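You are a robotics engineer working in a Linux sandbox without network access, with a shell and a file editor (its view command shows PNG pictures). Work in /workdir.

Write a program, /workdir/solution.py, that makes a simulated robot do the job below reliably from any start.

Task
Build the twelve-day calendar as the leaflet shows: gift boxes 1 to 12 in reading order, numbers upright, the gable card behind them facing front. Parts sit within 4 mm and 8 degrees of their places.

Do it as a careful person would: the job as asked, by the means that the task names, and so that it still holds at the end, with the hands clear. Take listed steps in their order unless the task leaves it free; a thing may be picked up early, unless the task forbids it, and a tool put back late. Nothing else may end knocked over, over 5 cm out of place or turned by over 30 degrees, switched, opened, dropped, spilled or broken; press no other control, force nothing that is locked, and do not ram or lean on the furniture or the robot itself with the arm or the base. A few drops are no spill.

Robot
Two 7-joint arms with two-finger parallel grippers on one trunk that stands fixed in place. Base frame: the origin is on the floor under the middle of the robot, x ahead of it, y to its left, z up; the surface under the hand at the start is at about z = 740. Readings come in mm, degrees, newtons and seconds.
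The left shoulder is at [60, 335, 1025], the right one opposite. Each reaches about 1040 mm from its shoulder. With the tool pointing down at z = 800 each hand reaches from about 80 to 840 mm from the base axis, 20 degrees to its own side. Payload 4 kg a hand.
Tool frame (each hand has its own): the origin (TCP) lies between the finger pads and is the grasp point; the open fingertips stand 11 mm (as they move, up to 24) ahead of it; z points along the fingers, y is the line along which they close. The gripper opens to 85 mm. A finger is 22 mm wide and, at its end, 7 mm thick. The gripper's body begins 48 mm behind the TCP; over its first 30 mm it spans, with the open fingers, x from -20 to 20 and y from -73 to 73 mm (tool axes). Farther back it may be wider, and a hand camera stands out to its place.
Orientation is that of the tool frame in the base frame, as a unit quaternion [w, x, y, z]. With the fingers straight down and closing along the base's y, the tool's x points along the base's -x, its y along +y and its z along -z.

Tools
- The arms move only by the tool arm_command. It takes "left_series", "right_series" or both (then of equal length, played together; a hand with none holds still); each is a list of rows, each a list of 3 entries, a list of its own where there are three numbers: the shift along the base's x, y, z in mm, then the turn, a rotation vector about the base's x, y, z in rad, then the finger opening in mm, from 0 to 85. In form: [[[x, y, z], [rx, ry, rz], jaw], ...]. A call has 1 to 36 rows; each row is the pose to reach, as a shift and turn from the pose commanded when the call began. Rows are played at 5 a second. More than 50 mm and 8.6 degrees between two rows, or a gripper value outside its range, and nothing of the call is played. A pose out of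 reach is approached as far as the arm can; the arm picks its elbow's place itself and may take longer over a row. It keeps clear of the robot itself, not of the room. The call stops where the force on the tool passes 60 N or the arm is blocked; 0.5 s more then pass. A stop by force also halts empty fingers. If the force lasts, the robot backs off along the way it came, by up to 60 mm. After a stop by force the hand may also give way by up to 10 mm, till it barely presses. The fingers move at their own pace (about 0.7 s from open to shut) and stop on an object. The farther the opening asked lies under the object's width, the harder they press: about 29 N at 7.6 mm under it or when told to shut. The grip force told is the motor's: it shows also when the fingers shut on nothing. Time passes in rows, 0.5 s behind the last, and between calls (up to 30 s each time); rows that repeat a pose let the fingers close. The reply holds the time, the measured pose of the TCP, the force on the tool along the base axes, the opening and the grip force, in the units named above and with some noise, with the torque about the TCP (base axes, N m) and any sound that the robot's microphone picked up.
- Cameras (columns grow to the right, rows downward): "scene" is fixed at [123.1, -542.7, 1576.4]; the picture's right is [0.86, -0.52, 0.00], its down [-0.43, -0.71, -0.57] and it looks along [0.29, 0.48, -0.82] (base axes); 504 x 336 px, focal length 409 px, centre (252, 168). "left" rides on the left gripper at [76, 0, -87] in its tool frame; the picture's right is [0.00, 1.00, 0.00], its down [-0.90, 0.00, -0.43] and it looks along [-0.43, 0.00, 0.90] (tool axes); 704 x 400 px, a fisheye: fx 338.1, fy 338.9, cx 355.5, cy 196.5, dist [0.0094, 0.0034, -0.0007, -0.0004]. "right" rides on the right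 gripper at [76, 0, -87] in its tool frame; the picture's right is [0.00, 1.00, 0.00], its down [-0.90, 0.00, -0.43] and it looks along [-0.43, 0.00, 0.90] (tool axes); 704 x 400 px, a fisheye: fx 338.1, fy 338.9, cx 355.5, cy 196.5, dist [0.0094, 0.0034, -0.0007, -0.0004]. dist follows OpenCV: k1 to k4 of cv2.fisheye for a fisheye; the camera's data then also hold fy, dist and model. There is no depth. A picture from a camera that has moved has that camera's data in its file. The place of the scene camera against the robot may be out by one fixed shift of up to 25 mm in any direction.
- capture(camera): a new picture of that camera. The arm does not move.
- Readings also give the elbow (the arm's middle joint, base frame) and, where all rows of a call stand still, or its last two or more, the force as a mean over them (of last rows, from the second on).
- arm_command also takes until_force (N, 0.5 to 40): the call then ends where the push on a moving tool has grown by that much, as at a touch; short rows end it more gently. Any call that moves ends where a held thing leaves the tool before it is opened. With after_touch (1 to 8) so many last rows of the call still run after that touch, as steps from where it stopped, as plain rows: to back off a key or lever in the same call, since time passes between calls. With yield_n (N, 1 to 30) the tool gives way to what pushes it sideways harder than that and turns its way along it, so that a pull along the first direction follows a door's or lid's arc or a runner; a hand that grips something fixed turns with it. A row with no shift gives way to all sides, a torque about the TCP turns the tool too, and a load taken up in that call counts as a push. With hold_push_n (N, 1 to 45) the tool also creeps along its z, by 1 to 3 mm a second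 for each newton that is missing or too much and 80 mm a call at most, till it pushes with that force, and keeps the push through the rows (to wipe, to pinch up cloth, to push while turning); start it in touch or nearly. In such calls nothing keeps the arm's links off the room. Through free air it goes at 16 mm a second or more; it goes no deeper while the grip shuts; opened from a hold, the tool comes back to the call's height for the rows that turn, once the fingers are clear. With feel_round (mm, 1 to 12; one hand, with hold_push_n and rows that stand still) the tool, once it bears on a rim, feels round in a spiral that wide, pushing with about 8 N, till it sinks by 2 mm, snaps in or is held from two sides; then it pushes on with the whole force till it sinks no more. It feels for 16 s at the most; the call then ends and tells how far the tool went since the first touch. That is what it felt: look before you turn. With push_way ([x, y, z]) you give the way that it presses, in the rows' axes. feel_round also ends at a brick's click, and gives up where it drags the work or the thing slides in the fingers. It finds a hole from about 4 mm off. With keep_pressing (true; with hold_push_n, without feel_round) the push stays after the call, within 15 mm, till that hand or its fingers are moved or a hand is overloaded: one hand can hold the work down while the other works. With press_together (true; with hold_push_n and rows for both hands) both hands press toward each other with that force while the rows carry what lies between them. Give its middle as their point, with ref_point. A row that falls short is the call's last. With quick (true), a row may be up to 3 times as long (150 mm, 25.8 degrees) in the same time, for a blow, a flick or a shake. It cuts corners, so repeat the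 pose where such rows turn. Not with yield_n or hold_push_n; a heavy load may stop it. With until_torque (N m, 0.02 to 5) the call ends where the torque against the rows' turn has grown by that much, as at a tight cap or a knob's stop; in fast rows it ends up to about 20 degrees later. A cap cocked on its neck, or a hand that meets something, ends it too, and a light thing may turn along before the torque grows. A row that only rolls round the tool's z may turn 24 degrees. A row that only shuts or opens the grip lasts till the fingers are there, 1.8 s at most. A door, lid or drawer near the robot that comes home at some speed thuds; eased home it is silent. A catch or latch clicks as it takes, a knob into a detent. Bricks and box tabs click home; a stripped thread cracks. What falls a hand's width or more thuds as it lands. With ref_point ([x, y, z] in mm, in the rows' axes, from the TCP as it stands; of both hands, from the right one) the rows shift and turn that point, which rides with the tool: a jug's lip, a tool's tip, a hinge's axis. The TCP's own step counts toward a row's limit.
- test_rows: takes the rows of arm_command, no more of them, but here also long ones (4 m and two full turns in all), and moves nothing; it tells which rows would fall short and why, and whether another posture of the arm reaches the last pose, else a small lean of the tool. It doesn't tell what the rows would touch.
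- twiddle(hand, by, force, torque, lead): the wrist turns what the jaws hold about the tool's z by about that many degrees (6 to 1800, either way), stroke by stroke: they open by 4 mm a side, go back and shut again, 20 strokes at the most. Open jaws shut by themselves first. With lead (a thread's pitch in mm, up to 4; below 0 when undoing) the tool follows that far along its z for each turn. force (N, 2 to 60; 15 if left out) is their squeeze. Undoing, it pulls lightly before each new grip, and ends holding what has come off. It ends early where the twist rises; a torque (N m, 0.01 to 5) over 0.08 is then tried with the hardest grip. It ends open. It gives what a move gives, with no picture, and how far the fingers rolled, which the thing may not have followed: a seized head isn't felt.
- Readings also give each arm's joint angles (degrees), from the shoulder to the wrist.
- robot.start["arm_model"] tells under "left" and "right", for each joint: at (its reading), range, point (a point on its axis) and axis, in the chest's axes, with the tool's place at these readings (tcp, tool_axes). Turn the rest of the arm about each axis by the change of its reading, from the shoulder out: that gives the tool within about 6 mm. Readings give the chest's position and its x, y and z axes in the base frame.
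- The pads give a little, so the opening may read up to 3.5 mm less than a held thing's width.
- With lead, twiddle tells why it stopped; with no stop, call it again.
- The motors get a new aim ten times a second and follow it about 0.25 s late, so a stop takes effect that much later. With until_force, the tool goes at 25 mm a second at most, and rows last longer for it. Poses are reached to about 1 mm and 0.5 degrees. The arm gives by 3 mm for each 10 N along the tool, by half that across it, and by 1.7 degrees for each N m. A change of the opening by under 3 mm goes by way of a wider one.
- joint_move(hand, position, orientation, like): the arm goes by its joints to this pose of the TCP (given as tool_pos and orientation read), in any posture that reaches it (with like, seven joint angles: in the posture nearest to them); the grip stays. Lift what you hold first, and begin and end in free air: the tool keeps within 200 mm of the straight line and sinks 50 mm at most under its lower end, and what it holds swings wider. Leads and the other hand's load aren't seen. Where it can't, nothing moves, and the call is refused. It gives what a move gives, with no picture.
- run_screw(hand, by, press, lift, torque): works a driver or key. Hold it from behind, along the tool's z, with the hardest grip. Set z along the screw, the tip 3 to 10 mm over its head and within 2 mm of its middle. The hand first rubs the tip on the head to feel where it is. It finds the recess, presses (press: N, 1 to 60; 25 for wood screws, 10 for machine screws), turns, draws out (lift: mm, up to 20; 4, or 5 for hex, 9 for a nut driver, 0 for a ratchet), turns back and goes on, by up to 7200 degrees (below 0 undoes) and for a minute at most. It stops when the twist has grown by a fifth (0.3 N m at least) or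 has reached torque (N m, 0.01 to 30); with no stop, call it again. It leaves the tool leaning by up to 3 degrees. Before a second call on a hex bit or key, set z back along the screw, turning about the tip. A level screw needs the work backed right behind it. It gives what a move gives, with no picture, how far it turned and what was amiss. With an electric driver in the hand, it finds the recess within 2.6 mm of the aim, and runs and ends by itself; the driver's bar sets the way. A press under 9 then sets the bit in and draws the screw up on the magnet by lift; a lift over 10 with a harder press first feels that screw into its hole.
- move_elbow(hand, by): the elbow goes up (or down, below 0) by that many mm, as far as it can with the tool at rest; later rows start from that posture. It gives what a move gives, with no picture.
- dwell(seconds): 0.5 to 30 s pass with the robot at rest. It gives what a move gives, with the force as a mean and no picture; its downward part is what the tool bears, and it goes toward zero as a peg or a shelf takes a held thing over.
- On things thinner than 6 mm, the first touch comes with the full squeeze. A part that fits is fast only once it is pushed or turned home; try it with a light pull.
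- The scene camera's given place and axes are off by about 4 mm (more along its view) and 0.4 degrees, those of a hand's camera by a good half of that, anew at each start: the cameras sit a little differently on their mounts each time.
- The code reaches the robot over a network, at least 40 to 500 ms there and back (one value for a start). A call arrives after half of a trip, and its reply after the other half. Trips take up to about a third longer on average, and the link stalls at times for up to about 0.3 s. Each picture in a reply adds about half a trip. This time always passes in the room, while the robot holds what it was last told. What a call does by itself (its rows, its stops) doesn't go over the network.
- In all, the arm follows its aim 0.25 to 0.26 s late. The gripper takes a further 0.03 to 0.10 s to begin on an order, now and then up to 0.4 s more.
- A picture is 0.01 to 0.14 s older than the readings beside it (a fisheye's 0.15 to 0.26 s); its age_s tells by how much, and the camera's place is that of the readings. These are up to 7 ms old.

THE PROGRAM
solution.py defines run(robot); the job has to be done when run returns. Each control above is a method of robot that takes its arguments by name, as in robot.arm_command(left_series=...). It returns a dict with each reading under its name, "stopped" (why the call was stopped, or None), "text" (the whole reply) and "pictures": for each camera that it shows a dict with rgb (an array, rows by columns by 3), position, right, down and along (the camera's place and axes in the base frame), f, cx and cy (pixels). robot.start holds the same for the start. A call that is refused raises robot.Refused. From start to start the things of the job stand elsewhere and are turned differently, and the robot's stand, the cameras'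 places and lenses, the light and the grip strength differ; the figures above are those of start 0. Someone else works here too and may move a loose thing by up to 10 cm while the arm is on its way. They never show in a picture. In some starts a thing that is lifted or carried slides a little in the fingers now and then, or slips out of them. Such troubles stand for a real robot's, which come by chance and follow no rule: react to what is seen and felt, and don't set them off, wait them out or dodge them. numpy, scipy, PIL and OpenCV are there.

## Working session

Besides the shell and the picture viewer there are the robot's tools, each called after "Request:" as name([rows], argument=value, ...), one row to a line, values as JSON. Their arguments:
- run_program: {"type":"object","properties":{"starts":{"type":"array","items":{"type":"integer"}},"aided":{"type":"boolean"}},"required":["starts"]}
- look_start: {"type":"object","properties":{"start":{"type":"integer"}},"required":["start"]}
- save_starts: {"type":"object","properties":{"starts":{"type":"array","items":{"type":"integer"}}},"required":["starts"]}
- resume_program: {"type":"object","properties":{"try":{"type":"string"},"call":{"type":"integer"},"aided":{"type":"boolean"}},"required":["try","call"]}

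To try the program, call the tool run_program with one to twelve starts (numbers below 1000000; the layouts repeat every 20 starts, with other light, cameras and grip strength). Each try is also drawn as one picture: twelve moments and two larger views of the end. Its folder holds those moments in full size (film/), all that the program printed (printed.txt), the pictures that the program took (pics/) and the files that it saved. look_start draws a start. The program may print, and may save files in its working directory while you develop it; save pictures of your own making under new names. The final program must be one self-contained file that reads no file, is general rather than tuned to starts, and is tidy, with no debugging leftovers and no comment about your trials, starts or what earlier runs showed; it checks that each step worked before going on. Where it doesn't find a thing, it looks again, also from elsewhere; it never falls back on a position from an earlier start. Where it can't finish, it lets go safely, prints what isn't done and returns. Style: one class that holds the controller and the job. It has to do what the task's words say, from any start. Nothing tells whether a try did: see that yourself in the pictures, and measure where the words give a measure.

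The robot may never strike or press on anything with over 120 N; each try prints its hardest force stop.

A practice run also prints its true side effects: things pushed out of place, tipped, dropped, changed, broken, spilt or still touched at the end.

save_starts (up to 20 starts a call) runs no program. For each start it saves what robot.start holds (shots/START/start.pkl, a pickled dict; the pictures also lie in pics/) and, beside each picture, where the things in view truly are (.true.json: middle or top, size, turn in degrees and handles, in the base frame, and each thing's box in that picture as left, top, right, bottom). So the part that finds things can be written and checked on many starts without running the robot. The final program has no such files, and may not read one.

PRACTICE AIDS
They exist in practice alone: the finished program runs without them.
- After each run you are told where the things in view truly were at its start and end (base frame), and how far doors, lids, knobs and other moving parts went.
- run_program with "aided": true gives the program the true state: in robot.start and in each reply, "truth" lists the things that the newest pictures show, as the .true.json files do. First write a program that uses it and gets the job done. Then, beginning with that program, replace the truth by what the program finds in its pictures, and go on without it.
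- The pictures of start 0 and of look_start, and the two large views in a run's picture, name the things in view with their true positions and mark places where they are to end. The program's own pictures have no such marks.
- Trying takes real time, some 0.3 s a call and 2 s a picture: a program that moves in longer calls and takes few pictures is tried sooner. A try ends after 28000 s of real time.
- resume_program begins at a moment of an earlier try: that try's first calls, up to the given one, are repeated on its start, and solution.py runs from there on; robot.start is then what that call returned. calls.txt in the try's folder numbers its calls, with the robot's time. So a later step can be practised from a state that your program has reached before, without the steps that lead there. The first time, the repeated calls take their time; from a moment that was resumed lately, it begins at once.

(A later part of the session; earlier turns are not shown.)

Request:
run_program(starts=[4,5,6,7,8,9,10,11], aided=true)

```text
start 4: the program ran to its end; ended at 129 s after 64 calls; force stops 0; side effects: days long0 is still touched; picture: runs/011_start4/film.png
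truly, at the start (base frame, mm): calendar frame middle [532.0, 9.0, 764.0], turned 164.0 degrees; long divider middle [517.0, 281.0, 773.0], turned -91.0 degrees; long divider middle [567.0, 281.0, 773.0], turned -91.0 degrees; short divider middle [367.0, 284.0, 773.0], turned -91.0 degrees; short divider middle [417.0, 283.0, 773.0], turned -91.0 degrees; short divider middle [467.0, 282.0, 773.0], turned -91.0 degrees; gable card middle [617.0, 280.0, 812.0], turned -91.0 degrees; gift box middle [600.0, -230.0, 769.0], turned -96.0 degrees; gift box middle [439.0, -308.0, 769.0], turned -91.0 degrees; gift box middle [369.0, -109.0, 769.0], turned 88.0 degrees; gift box middle [520.0, -229.0, 769.0], turned -92.0 degrees; gift box middle [356.0, -171.0, 769.0], turned -87.0 degrees; gift box middle [441.0, -148.0, 769.0], turned -93.0 degrees; gift box middle [599.0, -310.0, 769.0], turned -178.0 degrees; gift box middle [519.0, -309.0, 769.0], turned -94.0 degrees; gift box middle [440.0, -228.0, 769.0], turned -89.0 degrees
truly, at the end (base frame, mm): calendar frame middle [606.0, -101.0, 794.0], turned 91.0 degrees; long divider middle [577.0, -86.0, 993.0], turned 180.0 degrees; long divider middle [568.0, 281.0, 773.0], turned -91.0 degrees; short divider middle [368.0, 284.0, 773.0], turned -91.0 degrees; short divider middle [418.0, 283.0, 773.0], turned -91.0 degrees; short divider middle [468.0, 282.0, 773.0], turned -91.0 degrees; gable card middle [618.0, 280.0, 812.0], turned -91.0 degrees; gift box middle [603.0, -233.0, 769.0], turned -97.0 degrees; gift box middle [439.0, -308.0, 769.0], turned -91.0 degrees; gift box middle [369.0, -109.0, 769.0], turned 88.0 degrees; gift box middle [522.0, -233.0, 769.0], turned -91.0 degrees; gift box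 middle [356.0, -171.0, 769.0], turned -87.0 degrees; gift box middle [441.0, -148.0, 769.0], turned -93.0 degrees; gift box middle [599.0, -310.0, 769.0], turned -178.0 degrees; gift box middle [519.0, -309.0, 769.0], turned -94.0 degrees; gift box middle [440.0, -228.0, 769.0], turned -89.0 degrees
CRASH

start 5: the program ran to its end; ended at 661 s after 387 calls; force stops 0; side effects: none; picture: runs/011_start5/film.png
truly, at the start (base frame, mm): calendar frame middle [583.0, -14.0, 764.0], turned -89.0 degrees; long divider middle [561.0, 241.0, 773.0], turned -89.0 degrees; long divider middle [611.0, 242.0, 773.0], turned -89.0 degrees; short divider middle [411.0, 237.0, 773.0], turned -89.0 degrees; short divider middle [461.0, 239.0, 773.0], turned -89.0 degrees; short divider middle [511.0, 240.0, 773.0], turned -89.0 degrees; gable card middle [661.0, 243.0, 812.0], turned -89.0 degrees; gift box middle [663.0, -267.0, 769.0], turned -94.0 degrees; gift box middle [505.0, -351.0, 769.0], turned -89.0 degrees; gift box middle [413.0, -78.0, 769.0], turned 6.0 degrees; gift box middle [568.0, -259.0, 769.0], turned -124.0 degrees; gift box middle [417.0, -218.0, 769.0], turned -85.0 degrees; gift box middle [501.0, -191.0, 769.0], turned -91.0 degrees; gift box middle [665.0, -347.0, 769.0], turned -176.0 degrees; gift box middle [585.0, -349.0, 769.0], turned -92.0 degrees; gift box middle [503.0, -271.0, 769.0], turned -87.0 degrees
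truly, at the end (base frame, mm): calendar frame middle [586.0, -15.0, 764.0], turned -89.0 degrees; long divider middle [605.0, -15.0, 767.0], turned -89.0 degrees; long divider middle [556.0, -16.0, 767.0], turned -89.0 degrees; short divider middle [582.0, -65.0, 767.0], turned -179.0 degrees; short divider middle [581.0, -15.0, 767.0], turned -178.0 degrees; short divider middle [580.0, 33.0, 767.0], turned -178.0 degrees; gable card middle [664.0, 244.0, 812.0], turned -88.0 degrees; gift box middle [628.0, 58.0, 775.0], turned -88.0 degrees; gift box middle [629.0, 11.0, 775.0], turned -89.0 degrees; gift box middle [631.0, -39.0, 775.0], turned -88.0 degrees; gift box middle [633.0, -89.0, 775.0], turned -89.0 degrees; gift box middle [579.0, 57.0, 775.0], turned -89.0 degrees; gift box middle [580.0, 9.0, 775.0], turned -88.0 degrees; gift box middle [581.0, -41.0, 775.0], turned -87.0 degrees; gift box middle [583.0, -90.0, 775.0], turned -91.0 degrees; gift box middle [530.0, 57.0, 775.0], turned -89.0 degrees
CRASH

start 6: the program ran to its end; ended at 549 s after 363 calls; force stops 0; side effects: none; picture: runs/011_start6/film.png
truly, at the start (base frame, mm): calendar frame middle [577.0, 68.0, 764.0], turned -92.0 degrees; long divider middle [568.0, 323.0, 773.0], turned -92.0 degrees; long divider middle [618.0, 322.0, 773.0], turned -92.0 degrees; short divider middle [418.0, 327.0, 773.0], turned -92.0 degrees; short divider middle [468.0, 326.0, 773.0], turned -92.0 degrees; short divider middle [518.0, 325.0, 773.0], turned -92.0 degrees; gable card middle [668.0, 321.0, 812.0], turned -92.0 degrees; gift box middle [644.0, -189.0, 769.0], turned -97.0 degrees; gift box middle [482.0, -264.0, 769.0], turned -92.0 degrees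; gift box middle [402.0, -20.0, 769.0], turned 76.0 degrees; gift box middle [564.0, -187.0, 769.0], turned -93.0 degrees; gift box middle [401.0, -127.0, 769.0], turned -88.0 degrees; gift box middle [486.0, -105.0, 769.0], turned -94.0 degrees; gift box middle [642.0, -269.0, 769.0], turned -179.0 degrees; gift box middle [547.0, -253.0, 769.0], turned -55.0 degrees; gift box middle [484.0, -184.0, 769.0], turned -90.0 degrees
truly, at the end (base frame, mm): calendar frame middle [578.0, 66.0, 764.0], turned -91.0 degrees; long divider middle [597.0, 65.0, 767.0], turned -91.0 degrees; long divider middle [548.0, 66.0, 767.0], turned -91.0 degrees; short divider middle [571.0, 17.0, 767.0], turned 179.0 degrees; short divider middle [572.0, 66.0, 767.0], turned 179.0 degrees; short divider middle [573.0, 114.0, 767.0], turned 179.0 degrees; gable card middle [655.0, 64.0, 806.0], turned -91.0 degrees; gift box middle [622.0, 137.0, 775.0], turned -91.0 degrees; gift box middle [622.0, 88.0, 775.0], turned -91.0 degrees; gift box middle [620.0, 42.0, 775.0], turned -91.0 degrees; gift box middle [619.0, -9.0, 775.0], turned -91.0 degrees; gift box middle [574.0, 139.0, 775.0], turned -91.0 degrees; gift box middle [574.0, 91.0, 775.0], turned -90.0 degrees; gift box middle [571.0, 41.0, 775.0], turned -92.0 degrees; gift box middle [571.0, -8.0, 775.0], turned -91.0 degrees; gift box middle [525.0, 140.0, 775.0], turned -91.0 degrees

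start 7: the program ran to its end; ended at 517 s after 321 calls; force stops 0; side effects: none; picture: runs/011_start7/film.png
truly, at the start (base frame, mm): calendar frame middle [577.0, -85.0, 764.0], turned -88.0 degrees; long divider middle [552.0, 170.0, 773.0], turned -88.0 degrees; long divider middle [602.0, 171.0, 773.0], turned -88.0 degrees; short divider middle [402.0, 165.0, 773.0], turned -88.0 degrees; short divider middle [452.0, 166.0, 773.0], turned -88.0 degrees; short divider middle [502.0, 168.0, 773.0], turned -88.0 degrees; gable card middle [652.0, 173.0, 812.0], turned -88.0 degrees; gift box middle [659.0, -337.0, 769.0], turned -93.0 degrees; gift box middle [502.0, -422.0, 769.0], turned -88.0 degrees; gift box middle [407.0, -185.0, 769.0], turned -19.0 degrees; gift box middle [579.0, -340.0, 769.0], turned -89.0 degrees; gift box middle [412.0, -290.0, 769.0], turned -84.0 degrees; gift box middle [496.0, -262.0, 769.0], turned -90.0 degrees; gift box middle [662.0, -417.0, 769.0], turned -175.0 degrees; gift box middle [582.0, -420.0, 769.0], turned -91.0 degrees; gift box middle [510.0, -340.0, 769.0], turned 87.0 degrees
truly, at the end (base frame, mm): calendar frame middle [577.0, -82.0, 764.0], turned -88.0 degrees; long divider middle [595.0, -81.0, 767.0], turned -88.0 degrees; long divider middle [546.0, -83.0, 767.0], turned -88.0 degrees; short divider middle [573.0, -130.0, 767.0], turned 2.0 degrees; short divider middle [571.0, -82.0, 767.0], turned -178.0 degrees; short divider middle [569.0, -33.0, 767.0], turned -178.0 degrees; gable card middle [651.0, 173.0, 812.0], turned -88.0 degrees; gift box middle [617.0, -6.0, 775.0], turned -88.0 degrees; gift box middle [618.0, -55.0, 775.0], turned -88.0 degrees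; gift box middle [622.0, -104.0, 775.0], turned -88.0 degrees; gift box middle [621.0, -155.0, 775.0], turned -88.0 degrees; gift box middle [568.0, -8.0, 775.0], turned -89.0 degrees; gift box middle [569.0, -57.0, 775.0], turned -88.0 degrees; gift box middle [571.0, -105.0, 775.0], turned -88.0 degrees; gift box middle [572.0, -155.0, 775.0], turned -88.0 degrees; gift box middle [510.0, -340.0, 769.0], turned 87.0 degrees
CRASH

start 8: the program ran to its end; ended at 375 s after 223 calls; force stops 0; side effects: days gift3 is still touched; picture: runs/011_start8/film.png
truly, at the start (base frame, mm): calendar frame middle [622.0, 21.0, 764.0], turned -89.0 degrees; long divider middle [601.0, 276.0, 773.0], turned -89.0 degrees; long divider middle [651.0, 277.0, 773.0], turned -89.0 degrees; short divider middle [451.0, 273.0, 773.0], turned -89.0 degrees; short divider middle [501.0, 274.0, 773.0], turned -89.0 degrees; short divider middle [551.0, 275.0, 773.0], turned -89.0 degrees; gable card middle [701.0, 278.0, 812.0], turned -89.0 degrees; gift box middle [693.0, -237.0, 769.0], turned 154.0 degrees; gift box middle [543.0, -315.0, 769.0], turned -89.0 degrees; gift box middle [445.0, -107.0, 769.0], turned -170.0 degrees; gift box middle [621.0, -234.0, 769.0], turned -90.0 degrees; gift box middle [455.0, -182.0, 769.0], turned -85.0 degrees; gift box middle [540.0, -155.0, 769.0], turned -91.0 degrees; gift box middle [703.0, -312.0, 769.0], turned -176.0 degrees; gift box middle [608.0, -330.0, 769.0], turned -137.0 degrees; gift box middle [541.0, -235.0, 769.0], turned -87.0 degrees
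truly, at the end (base frame, mm): calendar frame middle [624.0, 22.0, 764.0], turned -89.0 degrees; long divider middle [643.0, 23.0, 767.0], turned -89.0 degrees; long divider middle [594.0, 22.0, 767.0], turned -89.0 degrees; short divider middle [619.0, -27.0, 767.0], turned -179.0 degrees; short divider middle [618.0, 22.0, 767.0], turned -179.0 degrees; short divider middle [617.0, 71.0, 767.0], turned -179.0 degrees; gable card middle [702.0, 278.0, 812.0], turned -89.0 degrees; gift box middle [665.0, 98.0, 775.0], turned -89.0 degrees; gift box middle [665.0, 48.0, 775.0], turned -89.0 degrees; gift box middle [670.0, -54.0, 833.0], turned -89.0 degrees; gift box middle [621.0, -234.0, 769.0], turned -90.0 degrees; gift box middle [455.0, -182.0, 769.0], turned -85.0 degrees; gift box middle [540.0, -155.0, 769.0], turned -91.0 degrees; gift box middle [703.0, -312.0, 769.0], turned -176.0 degrees; gift box middle [608.0, -330.0, 769.0], turned -137.0 degrees; gift box middle [541.0, -235.0, 769.0], turned -87.0 degrees
CRASH

start 9: the program ran to its end; ended at 560 s after 394 calls; force stops 0; side effects: none; picture: runs/011_start9/film.png
truly, at the start (base frame, mm): calendar frame middle [564.0, 58.0, 764.0], turned 2.0 degrees; long divider middle [546.0, 261.0, 773.0], turned -88.0 degrees; long divider middle [596.0, 262.0, 773.0], turned -88.0 degrees; short divider middle [396.0, 255.0, 773.0], turned -88.0 degrees; short divider middle [446.0, 257.0, 773.0], turned -88.0 degrees; short divider middle [496.0, 259.0, 773.0], turned -88.0 degrees; gable card middle [646.0, 264.0, 812.0], turned -88.0 degrees; gift box middle [654.0, -246.0, 769.0], turned -93.0 degrees; gift box middle [497.0, -332.0, 769.0], turned -88.0 degrees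; gift box middle [391.0, -87.0, 769.0], turned -42.0 degrees; gift box middle [574.0, -249.0, 769.0], turned -89.0 degrees; gift box middle [407.0, -200.0, 769.0], turned -84.0 degrees; gift box middle [491.0, -172.0, 769.0], turned -90.0 degrees; gift box middle [657.0, -326.0, 769.0], turned -175.0 degrees; gift box middle [577.0, -329.0, 769.0], turned -91.0 degrees; gift box middle [494.0, -252.0, 769.0], turned -86.0 degrees
truly, at the end (base frame, mm): calendar frame middle [564.0, 61.0, 764.0], turned 2.0 degrees; long divider middle [563.0, 80.0, 767.0], turned -178.0 degrees; long divider middle [565.0, 31.0, 767.0], turned -178.0 degrees; short divider middle [613.0, 57.0, 767.0], turned -88.0 degrees; short divider middle [564.0, 56.0, 767.0], turned -88.0 degrees; short divider middle [515.0, 54.0, 767.0], turned -88.0 degrees; gable card middle [562.0, 138.0, 806.0], turned 2.0 degrees; gift box middle [489.0, 102.0, 775.0], turned 3.0 degrees; gift box middle [539.0, 103.0, 775.0], turned 2.0 degrees; gift box middle [587.0, 106.0, 775.0], turned 2.0 degrees; gift box middle [634.0, 105.0, 775.0], turned 2.0 degrees; gift box middle [490.0, 53.0, 775.0], turned 3.0 degrees; gift box middle [541.0, 53.0, 775.0], turned 3.0 degrees; gift box middle [589.0, 55.0, 775.0], turned 2.0 degrees; gift box middle [639.0, 59.0, 775.0], turned 1.0 degrees; gift box middle [492.0, 2.0, 775.0], turned 2.0 degrees

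start 10: the program ran to its end; ended at 122 s after 65 calls; force stops 0; side effects: none; picture: runs/011_start10/film.png
truly, at the start (base frame, mm): calendar frame middle [550.0, -69.0, 764.0], turned 0.0 degrees; long divider middle [497.0, 182.0, 773.0], turned -87.0 degrees; long divider middle [547.0, 184.0, 773.0], turned -87.0 degrees; short divider middle [348.0, 176.0, 773.0], turned -87.0 degrees; short divider middle [398.0, 178.0, 773.0], turned -87.0 degrees; short divider middle [448.0, 180.0, 773.0], turned -87.0 degrees; gable card middle [597.0, 187.0, 812.0], turned -87.0 degrees; gift box middle [610.0, -323.0, 769.0], turned -92.0 degrees; gift box middle [453.0, -410.0, 769.0], turned -87.0 degrees; gift box middle [356.0, -139.0, 769.0], turned 8.0 degrees; gift box middle [544.0, -327.0, 769.0], turned 9.0 degrees; gift box middle [363.0, -279.0, 769.0], turned -83.0 degrees; gift box middle [446.0, -250.0, 769.0], turned -89.0 degrees; gift box middle [613.0, -403.0, 769.0], turned -174.0 degrees; gift box middle [533.0, -407.0, 769.0], turned -90.0 degrees; gift box middle [466.0, -315.0, 769.0], turned 103.0 degrees
truly, at the end (base frame, mm): calendar frame middle [550.0, -69.0, 764.0], turned 0.0 degrees; long divider middle [549.0, -50.0, 767.0], turned -180.0 degrees; long divider middle [547.0, -99.0, 782.0], turned -179.0 degrees; short divider middle [347.0, 176.0, 773.0], turned -87.0 degrees; short divider middle [397.0, 178.0, 773.0], turned -87.0 degrees; short divider middle [447.0, 180.0, 773.0], turned -87.0 degrees; gable card middle [597.0, 187.0, 812.0], turned -87.0 degrees; gift box middle [610.0, -323.0, 769.0], turned -92.0 degrees; gift box middle [453.0, -410.0, 769.0], turned -87.0 degrees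; gift box middle [356.0, -139.0, 769.0], turned 8.0 degrees; gift box middle [544.0, -327.0, 769.0], turned 9.0 degrees; gift box middle [363.0, -279.0, 769.0], turned -83.0 degrees; gift box middle [446.0, -250.0, 769.0], turned -89.0 degrees; gift box middle [613.0, -403.0, 769.0], turned -174.0 degrees; gift box middle [533.0, -407.0, 769.0], turned -90.0 degrees; gift box middle [466.0, -315.0, 769.0], turned 103.0 degrees
CRASH

start 11: the program ran to its end; ended at 536 s after 353 calls; force stops 0; side effects: none; picture: runs/011_start11/film.png
truly, at the start (base frame, mm): calendar frame middle [487.0, -54.0, 764.0], turned -85.0 degrees; long divider middle [451.0, 204.0, 773.0], turned -89.0 degrees; long divider middle [501.0, 205.0, 773.0], turned -89.0 degrees; short divider middle [301.0, 202.0, 773.0], turned -89.0 degrees; short divider middle [351.0, 203.0, 773.0], turned -89.0 degrees; short divider middle [401.0, 203.0, 773.0], turned -89.0 degrees; gable card middle [551.0, 205.0, 812.0], turned -89.0 degrees; gift box middle [548.0, -305.0, 769.0], turned -94.0 degrees; gift box middle [389.0, -387.0, 769.0], turned -89.0 degrees; gift box middle [305.0, -164.0, 769.0], turned 81.0 degrees; gift box middle [468.0, -306.0, 769.0], turned -90.0 degrees; gift box middle [303.0, -253.0, 769.0], turned -85.0 degrees; gift box middle [387.0, -227.0, 769.0], turned -91.0 degrees; gift box middle [568.0, -383.0, 769.0], turned 115.0 degrees; gift box middle [454.0, -370.0, 769.0], turned -111.0 degrees; gift box middle [388.0, -307.0, 769.0], turned -87.0 degrees
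truly, at the end (base frame, mm): calendar frame middle [486.0, -57.0, 764.0], turned -85.0 degrees; long divider middle [504.0, -56.0, 767.0], turned -85.0 degrees; long divider middle [455.0, -60.0, 767.0], turned -85.0 degrees; short divider middle [483.0, -107.0, 767.0], turned 5.0 degrees; short divider middle [479.0, -58.0, 767.0], turned -175.0 degrees; short divider middle [475.0, -10.0, 767.0], turned -175.0 degrees; gable card middle [563.0, -51.0, 806.0], turned -85.0 degrees; gift box middle [521.0, 18.0, 775.0], turned -85.0 degrees; gift box middle [526.0, -31.0, 775.0], turned -85.0 degrees; gift box middle [531.0, -78.0, 775.0], turned -85.0 degrees; gift box middle [534.0, -126.0, 775.0], turned -85.0 degrees; gift box middle [473.0, 14.0, 775.0], turned -85.0 degrees; gift box middle [479.0, -35.0, 775.0], turned -84.0 degrees; gift box middle [482.0, -83.0, 775.0], turned -86.0 degrees; gift box middle [485.0, -132.0, 775.0], turned -84.0 degrees; gift box middle [424.0, 11.0, 775.0], turned -85.0 degrees
```

```bash
cd /workdir; ls; ls runs; wc -l src/*.py dev/harness.py; cat src/a_head.py
```

```text
__pycache__
dev
mk.sh
pics
runs
shots
solution.py
src
start0
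view
002_start1
003_start0
004_start0
005_start0
005_start1
006_start0
009_start0
010_start0
010_start1
010_start2
010_start3
011_start10
011_start11
011_start4
011_start5
011_start6
011_start7
011_start8
011_start9
  172 src/a_head.py
  390 src/b_see.py
  110 src/c_move.py
  507 src/d_job.py
   57 dev/harness.py
 1236 total
"""Builds the twelve-day calendar: dividers, numbered gift boxes, gable card.

Poses are 4x4 matrices in the base frame (mm, degrees). A hand's pose has z up along the
hand, the fingers closing along y and the camera on its -x side. A part's pose has x along
the reading direction and y toward the calendar's back. Its origin is the middle of the
underside (frame, dividers, card) or of the labelled top (boxes).
"""
from itertools import product
from types import SimpleNamespace

import cv2
import numpy as np
from scipy.ndimage import gaussian_filter1d
from scipy.optimize import linear_sum_assignment
from scipy.spatial.transform import Rotation

# Robot.
HANDS = ('left', 'right')
SHOULDER = {'left': np.array([60., 335., 1025.]), 'right': np.array([60., -335., 1025.])}
WRIST, ARM_REACH, WRIST_TURN = 310., 722., 160.
CAMERA, CAMERA_SLANT = np.array([-75.6, 0., 87.1]), 25.45
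TOOL_DOWN = np.diag([-1., 1., -1.])
PARK = {'left': (320, 470, 1030, 180), 'right': (320, -380, 1030, 180)}
CRUISE = 900.
TIP_BY_OPENING = ([0, 20, 44, 56, 70, 85], [24., 23.8, 21.8, 19.9, 16.2, 10.8])

# Kit, as the leaflet shows it.
MAT_Z = 746.
FLOOR, RIM, FRAME_X, FRAME_Y = 6., 36., 105.5, 87.
PITCH, GRID_Y, CARD_SLOT_Y = 49., -6., 77.5
BOX, BOX_HEIGHT = 43., 46.
BOX_GRIP, BOX_HOVER = 11., 60.
NUDGES = ((0, 0), (0, 0), (1, 1), (-1, -1), (1, -1), (-1, 1))
RACK_PITCH, RACK_BOARD = 50., 12.
RACK_ORDER = ('short', 'short', 'short', 'long', 'long', 'card')
PLATE_OUTLINE = {
    'long': [(100, 0), (102, 2), (102, 30)],
    'short': [(75, 0), (77, 2), (77, 30)],
    'card': [(78, 0), (80, 2), (80, 62), (0, 108)],
}
NAMES = {'long': 'long divider', 'short': 'short divider', 'card': 'gable card'}
BOX_COLOUR = dict(enumerate(
    'red green yellow teal purple white teal purple white red green yellow'.split(), 1))
HUE = {'red': 356., 'yellow': 42., 'green': 133., 'teal': 183., 'purple': 262.}
HOUSE = [(0, 19.5), (17.8, 4.2), (15.6, 4.2), (15.6, -16.8), (-15.6, -16.8), (-15.6, 4.2),
         (-17.8, 4.2)]
BAUBLE = [(4, 18.2), *((15.5 * np.sin(a), 15.5 * np.cos(a) - 3) for a in np.linspace(.26, 6.023, 38)),
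          (-4, 18.2)]
DIGIT_STROKES = {
    '0': [[0, 7, 3, 6, 4.3, 2, 4.3, -2, 3, -6, 0, -7, -3, -6, -4.3, -2, -4.3, 2, -3, 6, 0, 7]],
    '1': [[-4.3, 4, .3, 7, .3, -7], [-4.3, -7, 5, -7]],
    '2': [[-4.2, 4, -2.7, 6.3, 0, 7, 2.8, 6.3, 4, 3.7, 3, 1, -2.5, -3.7, -4.3, -7, 4.7, -7]],
    '3': [[-4.2, 4.3, -2.5, 6.5, 0, 7, 2.8, 6.3, 3.9, 3.8, 2.6, 1.2, -1, .3, 3, -.8, 4.3, -3.6,
           3, -6.3, 0, -7, -2.8, -6.4, -4.4, -4]],
    '4': [[2.6, -7.3, 2.6, 7, -4.8, -3.6, 5.2, -3.6]],
    '5': [[3.9, 7, -3.3, 7, -3.8, .3, 0, 2, 3, 1, 4.3, -2.4, 3, -6, 0, -7, -2.8, -6.4, -4.3, -4.3]],
    '6': [[3.8, 5, 2.3, 6.7, 0, 7, -2.9, 5.3, -4.1, 0, -3.2, -5, 0, -7, 3, -6, 4.3, -2.6, 3, .9,
           0, 1.9, -3.9, -.8]],
    '7': [[-4.5, 7, 4.3, 7, 1, 1.5, -.8, -3, -1.3, -7.3]],
    '8': [[0, .4, -3, 1.6, -3.9, 4, -2.7, 6.4, 0, 7.1, 2.7, 6.4, 3.9, 4, 3, 1.6, 0, .4, -3.2, -.9,
           -4.3, -3.5, -3, -6.3, 0, -7.1, 3, -6.3, 4.3, -3.5, 3.2, -.9, 0, .4]],
    '9': [[-3.8, -5, -2.3, -6.7, 0, -7, 2.9, -5.3, 4.1, 0, 3.2, 5, 0, 7, -3, 6, -4.3, 2.6, -3, -.9,
           0, -1.9, 3.9, .8]],
}

# Spread of the expected pose for a fit: x, y, z, yaw, pitch, roll.
FIXED = 1e-3
ON_TABLE = (20, 20, FIXED, 10, FIXED, FIXED)
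ANYHOW = (8, 8, 8, 8, 8, 8)


def pose(x=0., y=0., z=0., yaw=0., pitch=0., roll=0.):
    matrix = np.eye(4)
    matrix[:3, :3] = Rotation.from_euler('ZYX', [yaw, pitch, roll], degrees=True).as_matrix()
    matrix[:3, 3] = x, y, z
    return matrix


def coords(matrix):
    """x, y, z, yaw, pitch and roll of a pose."""
    return np.r_[matrix[:3, 3], Rotation.from_matrix(matrix[:3, :3]).as_euler('ZYX', degrees=True)]


def offset(base, other):
    """The coordinates of one pose in the axes of another."""
    return coords(np.linalg.inv(base) @ other)


def placed(matrix, points):
    return np.asarray(points, float) @ matrix[:3, :3].T + matrix[:3, 3]


def wrap(angle):
    return (angle + 180.) % 360. - 180.


def grid(xs, ys, zs=(0.,)):
    return np.array(list(product(xs, ys, zs)), float)


def solve(residual, spread, scale, start=None, steps=5):
    """Robust Gauss-Newton with a zero-mean prior; gives the solution and its residuals."""
    spread = np.array(spread, float)
    x = np.zeros(len(spread)) if start is None else start.copy()
    free = np.flatnonzero(spread > FIXED)
    for _ in range(steps):
        r = residual(x)
        slope = np.stack([(residual(x + .1 * np.eye(len(x))[i]) - r) / .1 for i in free], 1)
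        weighted = slope.T / (scale ** 2 + r ** 2)
        prior = 1 / spread[free] ** 2
        x[free] -= np.linalg.solve(weighted @ slope + np.diag(prior), weighted @ r + prior * x[free])
    return x, residual(x)


def apart(a, b):
    """The distance between the origins of two poses in the level plane."""
    return np.linalg.norm(a[:2, 3] - b[:2, 3])


def tilt(matrix):
    return np.degrees(np.arccos(np.clip(matrix[2, 2], -1, 1)))


def solid(corners, material):
    """A convex shape, seen by its silhouette."""
    return SimpleNamespace(corners=np.array(corners, float), edges=None, material=material)


def mirrored(outline, ys):
    return [(side * x, y, z) for x, z in outline for side in (-1, 1) for y in ys]


def label(number):
    """The house or bauble on a box's lid, as edges that run clockwise."""
    corners = np.pad(HOUSE if number <= 6 else BAUBLE, ((0, 0), (0, 1)))
    edges = np.stack([corners, np.roll(corners, -1, 0)], 1)
    edges = edges[np.linalg.norm(edges[:, 0] - edges[:, 1], axis=1) > 2.3]
    return SimpleNamespace(corners=corners, edges=edges,
                           material='dark' if BOX_COLOUR[number] == 'white' else 'pale')


FRAME = solid(grid((-FRAME_X, FRAME_X), (-FRAME_Y, FRAME_Y), (0, RIM)), 'blue')
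PLATE = {kind: solid(mirrored(outline, (-1.5, 1.5)), 'wood')
         for kind, outline in PLATE_OUTLINE.items()}
CARD_FACE = solid(mirrored(((78, 0), (80, 2), (80, 54), (0, 99.5)), (-1.5,)), 'red')
LABEL = {number: label(number) for number in BOX_COLOUR}
BOX_CORNERS = grid((-BOX / 2, BOX / 2), (-BOX / 2, BOX / 2), (-BOX_HEIGHT, 0))
BOX_FOOT = np.array([[(-21.2, -17, -BOX_HEIGHT), (-21.2, 17, -BOX_HEIGHT)]] * 2)
LID_POINTS = grid(np.arange(-19.5, 20), np.arange(-19.5, 20))


class Calendar:
    """The controller of both arms and the job."""

    def __init__(self, robot):
        self.robot = robot
        self.state = robot.start
        self.aim = {hand: self.hand_pose(hand) for hand in HANDS}
        self.jaw = {hand: 85. for hand in HANDS}
        self.mount = {hand: np.zeros(6) for hand in HANDS}
        self.white = {}
        self.labels = {number: self.draw_label(number) for number in BOX_COLOUR}
        self.label_bank = self.turned_labels()
        self.frame = None
        self.rack = None
        self.boxes = {}
        self.racked = list(range(len(RACK_ORDER)))
        self.seated = set()
        self.done = []
        self.work_area = None
        self.active = None
```

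```bash
cd /workdir; cat src/b_see.py
```

```text
    # ------------------------------------------------------------------ pictures

    def shoot(self, hand):
        self.state = {**self.state, **self.robot.capture(camera=hand)}
        return self.view_of(hand, self.state['pictures'][hand])

    def view_of(self, hand, picture):
        """A picture with its camera model and a mask of the pixels that show the room."""
        given = np.eye(4)
        axes = np.array([picture['right'], picture['down'], picture['along']]).T
        given[:3, :3] = Rotation.from_matrix(axes).as_matrix()
        given[:3, 3] = picture['position']
        view = SimpleNamespace(
            hand=hand, given=given, eye=given @ pose(*self.mount[hand]),
            tool=given @ np.linalg.inv(pose(*CAMERA, 90, 0, 180 - CAMERA_SLANT)),
            rgb=picture['rgb'].astype(np.float32), dist=picture['dist'],
            focal=np.array([picture['f'], picture['fy']]),
            centre=np.array([picture['cx'], picture['cy']]))
        rows, columns = np.indices(view.rgb.shape[:2])
        view.free = (np.hypot(columns - view.centre[0], rows - view.centre[1]) < 345).astype(np.uint8)
        view.free[[0, 1, -2, -1]] = 0
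        half = self.state[hand + '_grip_width'] / 2
        tip = -self.tip(2 * half)
        for side in (-1, 1):
            pad = grid((-12, 12), (side * half, side * (half + 8)), (tip, tip + 38))
            back = grid((-10, 10), (side * (half + 5), side * (half + 17)), (tip + 34,))
            knuckle = grid((-21, 21), (side * (half + 1), side * (half + 30)), (tip + 38,))
            root = grid((-21, 21), (side * 8, side * 73), (62,))
            self.hide(view, placed(view.tool, np.vstack([pad, back])), 3)
            self.hide(view, placed(view.tool, np.vstack([knuckle, root])))
        self.hide(view, placed(view.tool, grid((-21, 21), (-30, 30), (48, 62))))
        if hand not in self.white:
            self.white[hand] = self.neutral_colour(view)
        view.rgb /= self.white[hand]
        return view

    def neutral_colour(self, view):
        """The camera's colour cast, from the least coloured part of the work area."""
        colours, seen = self.colours(view, grid(range(300, 700, 6), range(-400, 400, 6), (MAT_Z,)))
        colours = colours[seen & (colours.min(1) > 60) & (colours.max(1) < 250)]
        white = np.ones(3, np.float32)
        if len(colours) < 200:
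            return white
        for _ in range(3):
            tint = np.ptp(np.log(colours / white), axis=1)
            grey = colours[tint <= np.percentile(tint, 30)]
            white = np.median(grey / grey.mean(1, keepdims=True), axis=0)
        return white

    def hide(self, view, corners, margin=6):
        """Masks a convex body out of a view."""
        ring = self.outline(view, corners)
        steps = np.linspace(0, 1, 8, endpoint=False)[:, None]
        border = np.vstack([corners[a] + steps * (corners[b] - corners[a])
                            for a, b in zip(ring, np.roll(ring, -1))])
        polygon = [self.project(view, border).round().astype(np.int32)]
        cv2.fillPoly(view.free, polygon, 0)
        cv2.polylines(view.free, polygon, True, 0, 2 * margin)

    @staticmethod
    def project(view, points):
        local = (points - view.eye[:3, 3]) @ view.eye[:3, :3]
        radius = np.hypot(local[..., 0], local[..., 1]) + 1e-9
        angle = np.minimum(np.arctan2(radius, local[..., 2]), 1.7)
        bent = angle * np.polyval([*view.dist[::-1], 1.], angle ** 2)
        return local[..., :2] * (bent / radius)[..., None] * view.focal + view.centre

    @staticmethod
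    def pixels(view, spots):
        """Interpolated colours at picture coordinates, and which of them show the room."""
        height, width = view.free.shape
        u = np.clip(spots[..., 0], 0, width - 1.001)
        v = np.clip(spots[..., 1], 0, height - 1.001)
        i, j = v.astype(int), u.astype(int)
        a, b = (v - i)[..., None], (u - j)[..., None]
        upper = view.rgb[i, j] * (1 - b) + view.rgb[i, j + 1] * b
        lower = view.rgb[i + 1, j] * (1 - b) + view.rgb[i + 1, j + 1] * b
        seen = (view.free[i, j] > 0) & (u == spots[..., 0]) & (v == spots[..., 1])
        return upper * (1 - a) + lower * a, seen

    def colours(self, view, points):
        return self.pixels(view, self.project(view, points))

    @staticmethod
    def likeness(colours, material):
        """How much each colour looks like a material, from 0 to 1."""
        red, green, blue = np.moveaxis(np.log(colours + 4.), -1, 0)
        if material == 'blue':
            return np.clip((np.minimum(blue - green, blue - red - .08) - .1) / .1, 0, 1)
        if material in ('pale', 'dark'):
            return np.minimum(red, np.minimum(green, blue)) / (.3 if material == 'pale' else -.3)
        if material == 'red':
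            return np.clip((red - green - .4) / .25, 0, 1)
        return np.clip((red - blue - .14) / .14, 0, 1)

    @staticmethod
    def floor_plan(centre, half, step, height):
        """Points of a level raster, x along the columns and y along the rows."""
        xs = centre[0] + np.arange(-half[0], half[0] + step / 2, step)
        ys = centre[1] + np.arange(-half[1], half[1] + step / 2, step)
        return np.stack(np.broadcast_arrays(xs[None, :], ys[:, None], height), -1)

    def search(self, views, material, height, inside, outside, step=3.):
        """The level pose at which a pattern of a material fits best, and its score (at most 1)."""
        plan = self.floor_plan((520, 0), (360, 600), step, height)
        total, count = np.zeros(plan.shape[:2]), np.zeros(plan.shape[:2])
        for view in views:
            colours, seen = self.colours(view, plan)
            weight = seen / np.linalg.norm(plan - view.eye[:3, 3], axis=-1) ** 6
            total += weight * (self.likeness(colours, material) - .5)
            count += weight
        evidence = cv2.GaussianBlur((total / (count + 1e-30)).astype(np.float32), (0, 0), .7)
        half = int(np.linalg.norm(outside, axis=1).max() / step) + 2
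        best = (-1., None)
        for yaw in range(0, 360, 3):
            kernel = np.zeros((2 * half + 1,) * 2, np.float32)
            for points, sign in ((inside, 1.), (outside, -1.)):
                cells = (placed(pose(yaw=yaw), points)[:, :2] / step).round().astype(int) + half
                np.add.at(kernel, (cells[:, 1], cells[:, 0]), sign / len(points))
            response = cv2.filter2D(evidence, -1, kernel, borderType=cv2.BORDER_CONSTANT)
            _, score, _, (column, row) = cv2.minMaxLoc(response)
            if score > best[0]:
                best = (score, pose(*plan[row, column], yaw))
        return best[1], best[0]

    # ------------------------------------------------------------------ outlines

    @staticmethod
    def outline(view, corners):
        """The corners on a convex body's outline, in order round it."""
        rays = corners - view.eye[:3, 3]
        rays /= np.linalg.norm(rays, axis=1, keepdims=True)
        ahead = rays.mean(0) / np.linalg.norm(rays.mean(0))
        across = np.cross(view.eye[:3, 1], ahead)
        flat = rays @ np.stack([across, np.cross(ahead, across)], 1)
        flat /= np.maximum(rays @ ahead, 1e-2)[:, None]
        return cv2.convexHull(1000 * flat.astype(np.float32), returnPoints=False).ravel()

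    def trace(self, view, where, shape, reach):
        """Looks across the expected outline of a shape for the place where its material ends.

        Gives the outline's points (part axes), where they were seen, the outward directions
        in the picture, and how many points were in view.
        """
        edges = shape.edges
        if edges is None:
            ring = shape.corners[self.outline(view, placed(where, shape.corners))]
            edges = np.stack([ring, np.roll(ring, -1, 0)], 1)
        lengths = np.linalg.norm(np.diff(self.project(view, placed(where, edges)), axis=1), axis=2)
        counts = np.maximum(lengths.ravel() // 4, 1).astype(int)
        along = np.concatenate([(np.arange(count) + 1) / (count + 1) for count in counts])
        first, last = np.moveaxis(np.repeat(edges, counts, 0), 1, 0)
        points = first + along[:, None] * (last - first)
        spots = self.project(view, placed(where, points))
        tangent = self.project(view, placed(where, points + .001 * (last - first))) - spots
        normal = tangent[:, ::-1] * [1, -1] / (np.linalg.norm(tangent, axis=1, keepdims=True) + 1e-12)
        steps = np.arange(-reach - 3, reach + 3.1, .5)
        colours, seen = self.pixels(view, spots[:, None] + steps[:, None] * normal[:, None])
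        change = np.linalg.norm(gaussian_filter1d(colours, 1.5, axis=1, order=1), axis=2)
        ends = np.ones_like(change)
        if shape.material:
            like = self.likeness(colours, shape.material)
            ends = np.clip(np.roll(like, 4, 1) - np.roll(like, -5, 1), 0, 1)
        peak = (change >= np.roll(change, 1, 1)) & (change > np.roll(change, -1, 1))
        usable = peak & np.roll(seen, 4, 1) & np.roll(seen, -5, 1) & (np.abs(steps) <= reach)
        score = change * ends * usable * (1 - .4 * np.abs(steps) / reach)
        k, i = score.argmax(1).clip(1, len(steps) - 2), np.arange(len(points))
        before, top, after = change[i, k - 1], change[i, k], change[i, k + 1]
        shift = steps[k] + .25 * (before - after) / np.minimum(before - 2 * top + after, -1e-6)
        found = (score[i, k] > .8) & (ends[i, k] > .4)
        in_view = seen[:, np.abs(steps) <= 2.5].all(1).sum()
        return points[found], (spots + shift[:, None] * normal)[found], normal[found], in_view

    def misfit(self, view, where, traced):
        points, seen_at, normal, _ = traced
        return ((self.project(view, placed(where, points)) - seen_at) * normal).sum(1)

    def fit_outline(self, views, where, shape, spread, reaches=(12, 6, 3), extra=()):
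        """Fits a part's pose to its outline; gives it and the share of the outline that agrees."""
        x = np.zeros(7)
        pairs = list(product(views, (shape, *extra)))
        for reach in reaches:
            traced = [self.trace(view, where @ pose(*x[:6]), part, reach) for view, part in pairs]

            def residual(x):
                return np.concatenate([self.misfit(view, where @ pose(*x[:6]), t)
                                       for (view, _), t in zip(pairs, traced)]) + x[6]

            x, errors = solve(residual, [*spread, .1], reach / 5, x)
        share = (np.abs(errors) < 1.2).sum() / max(sum(t[3] for t in traced), 30)
        self.last_fit = x, errors
        return where @ pose(*x[:6]), share

    def fit_mounts(self, views, hand):
        """Finds how a camera sits on its hand from views of the frame from several sides."""
        x, frame = np.zeros(13), self.frame
        spread = [20, 20, FIXED, 10, FIXED, FIXED, 2.5, 2.5, 2.5, .08, .15, .15, .2]

        def seat(x):
            for view in views:
                view.eye = view.given @ pose(*x[6:12])
            return frame @ pose(*x[:6])

        for reach in (14, 7, 3):
            traced = [self.trace(view, seat(x), FRAME, reach) for view in views]

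            def residual(x):
                where = seat(x)
                return np.concatenate([self.misfit(view, where, t)
                                       for view, t in zip(views, traced)]) + x[12]

            x, errors = solve(residual, spread, reach / 5, x)
        if (np.abs(errors) < 1.2).sum() < .65 * sum(t[3] for t in traced):
            return False
        self.frame, self.mount[hand] = seat(x), x[6:12]
        return True

    def face_front(self, views, frame):
        """Of a frame pose and its half turn, the one with the card slot at the back."""
        along = np.arange(-70, 71, 7.)
        slot_ys = np.array([GRID_Y - PITCH / 2, GRID_Y + PITCH / 2])
        dark = np.vstack([grid(along, (CARD_SLOT_Y + 1.5,), (RIM,)), grid((-100, 100), slot_ys, (RIM,))])
        light = np.vstack([grid(along, (69,), (RIM,)), grid((-100, 100), -slot_ys, (RIM,))])

        def contrast(where):
            total = 0.
            for view in views:
                a, seen_a = self.colours(view, placed(where, light))
                b, seen_b = self.colours(view, placed(where, dark))
                total += np.clip(np.log((a[:, 2] + 4) / (b[:, 2] + 4)), -.4, .4)[seen_a & seen_b].sum()
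            return total

        return max((frame, frame @ pose(yaw=180)), key=contrast)

    def spot_frame(self, views):
        rim = np.vstack([grid(np.linspace(-98, 98, 40), (-81, 81)),
                         grid((-100, 100), np.linspace(-80, 80, 32))])
        frame, score = self.search(views, 'blue', MAT_Z + .7 * RIM, rim, rim * [1.2, 1.24, 1])
        frame[2, 3] = MAT_Z
        return frame if score > .5 else None

    def spot_rack(self, views, slots):
        """The rack with parts in the given slots; its origin is under the middle of its row."""
        inside = [grid((-15, 0, 15), np.arange(-135, 120, 10.))]
        outside = [grid((-65, -55, 55, 65), np.arange(-150, 101, RACK_PITCH))]
        for slot in slots:
            half = PLATE_OUTLINE[RACK_ORDER[slot]][1][0]
            y = (slot - 2.5) * RACK_PITCH
            if RACK_ORDER[slot] != 'card':
                xs = np.arange(45, half - 3, 3.)
                inside.append(grid(np.r_[xs, -xs], (y,)))
                outside.append(grid((-half - 14, -half - 8, half + 8, half + 14), (y,)))
        rack, score = self.search(views, 'wood', MAT_Z + RACK_BOARD + 15, np.vstack(inside),
                                  np.vstack(outside))
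        rack[2, 3] = MAT_Z + RACK_BOARD
        return rack if score > .5 else None

    # ------------------------------------------------------------------ labels

    @staticmethod
    def draw_label(number, scale=8):
        """A box's label and its number as two layers, 64 mm square at 4 pixels a mm."""
        def cells(points):
            return ((np.reshape(points, (-1, 2)) + 32) * scale * 16 - 8).round().astype(np.int32)

        shape, digits = np.zeros((2, 64 * scale, 64 * scale), np.uint8)
        if number <= 6:
            cv2.fillPoly(shape, [cells(HOUSE)], 255, shift=4)
        else:
            turn = np.linspace(0, 2 * np.pi, 60)
            cv2.fillPoly(shape, [cells(15.55 * np.c_[np.cos(turn), np.sin(turn)] + [0, -3])], 255,
                         shift=4)
            cv2.fillPoly(shape, [cells([-4, 8, -4, 18.2, 4, 18.2, 4, 8])], 255, shift=4)
        text = str(number)
        size = 1. if len(text) == 1 else .9
        for k, digit in enumerate(text):
            middle = [(k - (len(text) - 1) / 2) * 11.8, -4]
            strokes = [cells(np.reshape(s, (-1, 2)) * size + middle) for s in DIGIT_STROKES[digit]]
            cv2.polylines(digits, strokes, False, 255, round(2.3 * size * scale), shift=4)
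        layers = np.dstack([shape, digits]).astype(np.float32) / 255
        return cv2.resize(layers, (256, 256), interpolation=cv2.INTER_AREA)

    def label_layers(self, number, points, blur):
        layers = cv2.GaussianBlur(self.labels[number], (0, 0), 4 * blur)
        spots = ((points[..., :2] + 32) * 4 - .5).astype(np.float32).reshape(-1, points.shape[-2], 2)
        return cv2.remap(layers, spots, None, cv2.INTER_LINEAR).reshape(*points.shape[:-1], 2)

    def turned_labels(self):
        """Unit patterns of every label on a disc, for turns in steps of 6 degrees."""
        square = self.floor_plan((0, 0), (21, 21), 1.5, 0.)
        disc = np.hypot(square[..., 0], square[..., 1]) <= 21.1
        turned = np.stack([placed(pose(yaw=-yaw), square[disc]) for yaw in range(0, 360, 6)])
        bank = np.stack([self.label_layers(n, turned, .9) @ [1., -1.] for n in BOX_COLOUR])
        bank -= bank.mean(-1, keepdims=True)
        return disc, (bank / np.linalg.norm(bank, axis=-1, keepdims=True)).astype(np.float32)

    def read_lid(self, view, where, number):
        """How well a lid shows a label (at most 1), and its shades: body, label, number."""
        colours, seen = self.colours(view, placed(where, LID_POINTS))
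        terms = np.c_[np.ones(len(LID_POINTS)), self.label_layers(number, LID_POINTS, .6),
                      LID_POINTS[:, :2] / 20][seen]
        if seen.mean() < .7:
            return 0., None
        shades = np.linalg.lstsq(terms, colours[seen], rcond=None)[0]
        pattern = (terms[:, 1:3] @ shades[1:3]).var(0).sum()
        return pattern / (pattern + (colours[seen] - terms @ shades).var(0).sum() + 30), shades

    @staticmethod
    def colour_match(shades, number):
        """How well a lid's fitted shades (body, label, number) suit a box, from 0 to 1."""
        body, label = shades[0], shades[0] + shades[1]
        if (BOX_COLOUR[number] == 'white') != (label.sum() < body.sum()):
            return 0.
        if BOX_COLOUR[number] == 'white':
            return 1.
        red, green, blue = body / np.maximum(label, 1) * [1., 1., .95]
        hue = np.degrees(np.arctan2(np.sqrt(3) * (green - blue), 2 * red - green - blue))
        return float(np.exp(-(wrap(hue - HUE[BOX_COLOUR[number]]) / 45) ** 2))

    def spot_boxes(self, view, height=MAT_Z + BOX_HEIGHT):
        """The upright boxes in a view, each with its pose and its score for every number."""
        disc, bank = self.label_bank
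        span = min(1.25 * (view.eye[2, 3] - height), 420)
        plan = self.floor_plan(view.eye[:2, 3], (span, span), 1.5, height)
        colours, seen = self.colours(view, plan)
        pale = cv2.GaussianBlur(colours.min(-1).astype(np.float32), (0, 0), .5)
        area = disc.astype(np.float32)
        mean = cv2.filter2D(pale, -1, area / area.sum())
        energy = cv2.filter2D(pale ** 2, -1, area) - area.sum() * mean ** 2
        strength = np.zeros_like(pale)
        for pattern in (*bank[:6, ::3].mean(0), *bank[6:, ::3].mean(0)):
            kernel = np.zeros_like(area)
            kernel[disc] = pattern / np.linalg.norm(pattern)
            strength = np.maximum(strength, np.abs(cv2.filter2D(pale, -1, kernel)))
        strength /= np.sqrt(np.maximum(energy, 0) + area.sum() * 8 ** 2)
        strength *= cv2.filter2D(seen.astype(np.float32), -1, area / area.sum(),
                                 borderType=cv2.BORDER_CONSTANT) > .97
        windows = np.lib.stride_tricks.sliding_window_view(np.pad(pale, 16, 'edge'), disc.shape)
        signs = np.array([-1. if colour == 'white' else 1. for colour in BOX_COLOUR.values()])
        found = []
        for _ in range(30):
            _, best, _, (column, row) = cv2.minMaxLoc(strength)
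            if best < .6:
                break
            cv2.circle(strength, (column, row), 8, 0, -1)
            patches = windows[row:row + 5, column:column + 5][..., disc].reshape(-1, disc.sum())
            patches = patches - patches.mean(1, keepdims=True)
            fits = bank @ (patches / np.linalg.norm(patches, axis=1, keepdims=True)).T
            fits *= signs[:, None, None]
            index, turn, shift = np.unravel_index(fits.argmax(), fits.shape)
            if fits.max() < .68:
                continue
            centre = plan[row, column] + 1.5 * np.array([shift % 5 - 2, shift // 5 - 2, 0])
            where, share = self.fit_outline([view], pose(*centre, 6. * turn), LABEL[index + 1],
                                            (3, 3, FIXED, 3, FIXED, FIXED), (4, 2))
            match, shades = self.read_lid(view, where, index + 1)
            if match < .65:
                continue
            cv2.circle(strength, (column, row), 22, 0, -1)
            reading = fits.max((1, 2)) - fits.max()
            scores = {n: match * self.colour_match(shades, n) * np.exp(6 * reading[n - 1])
                      for n in BOX_COLOUR}
            found.append(SimpleNamespace(where=where, scores=scores))
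        return found

    def name_boxes(self, views, height=MAT_Z + BOX_HEIGHT):
        """Numbers and poses of the loose boxes in some views, each number given once."""
        places, taken = [], [self.boxes[n] for n in self.seated]
        for box in sorted((box for view in views for box in self.spot_boxes(view, height)),
                          key=lambda box: -max(box.scores.values())):
            if all(apart(where, box.where) > 30 for where in taken + [p.where for p in places]):
                places.append(box)
        loose = [n for n in BOX_COLOUR if n not in self.seated]
        table = np.reshape([[place.scores[n] for n in loose] for place in places], (-1, len(loose)))
        return {loose[k]: places[i].where for i, k in zip(*linear_sum_assignment(-table))
                if table[i, k] > .4}

    # ------------------------------------------------------------------ readings

    def hand_pose(self, hand):
        w, x, y, z = self.state[hand + '_orientation']
        matrix = pose(*self.state[hand + '_tool_pos'])
        matrix[:3, :3] = Rotation.from_quat([x, y, z, w]).as_matrix() @ TOOL_DOWN
        return matrix

    @staticmethod
    def tip(opening):
        """How far the fingertips stand ahead of the TCP."""
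        return float(np.interp(opening, *TIP_BY_OPENING))
```

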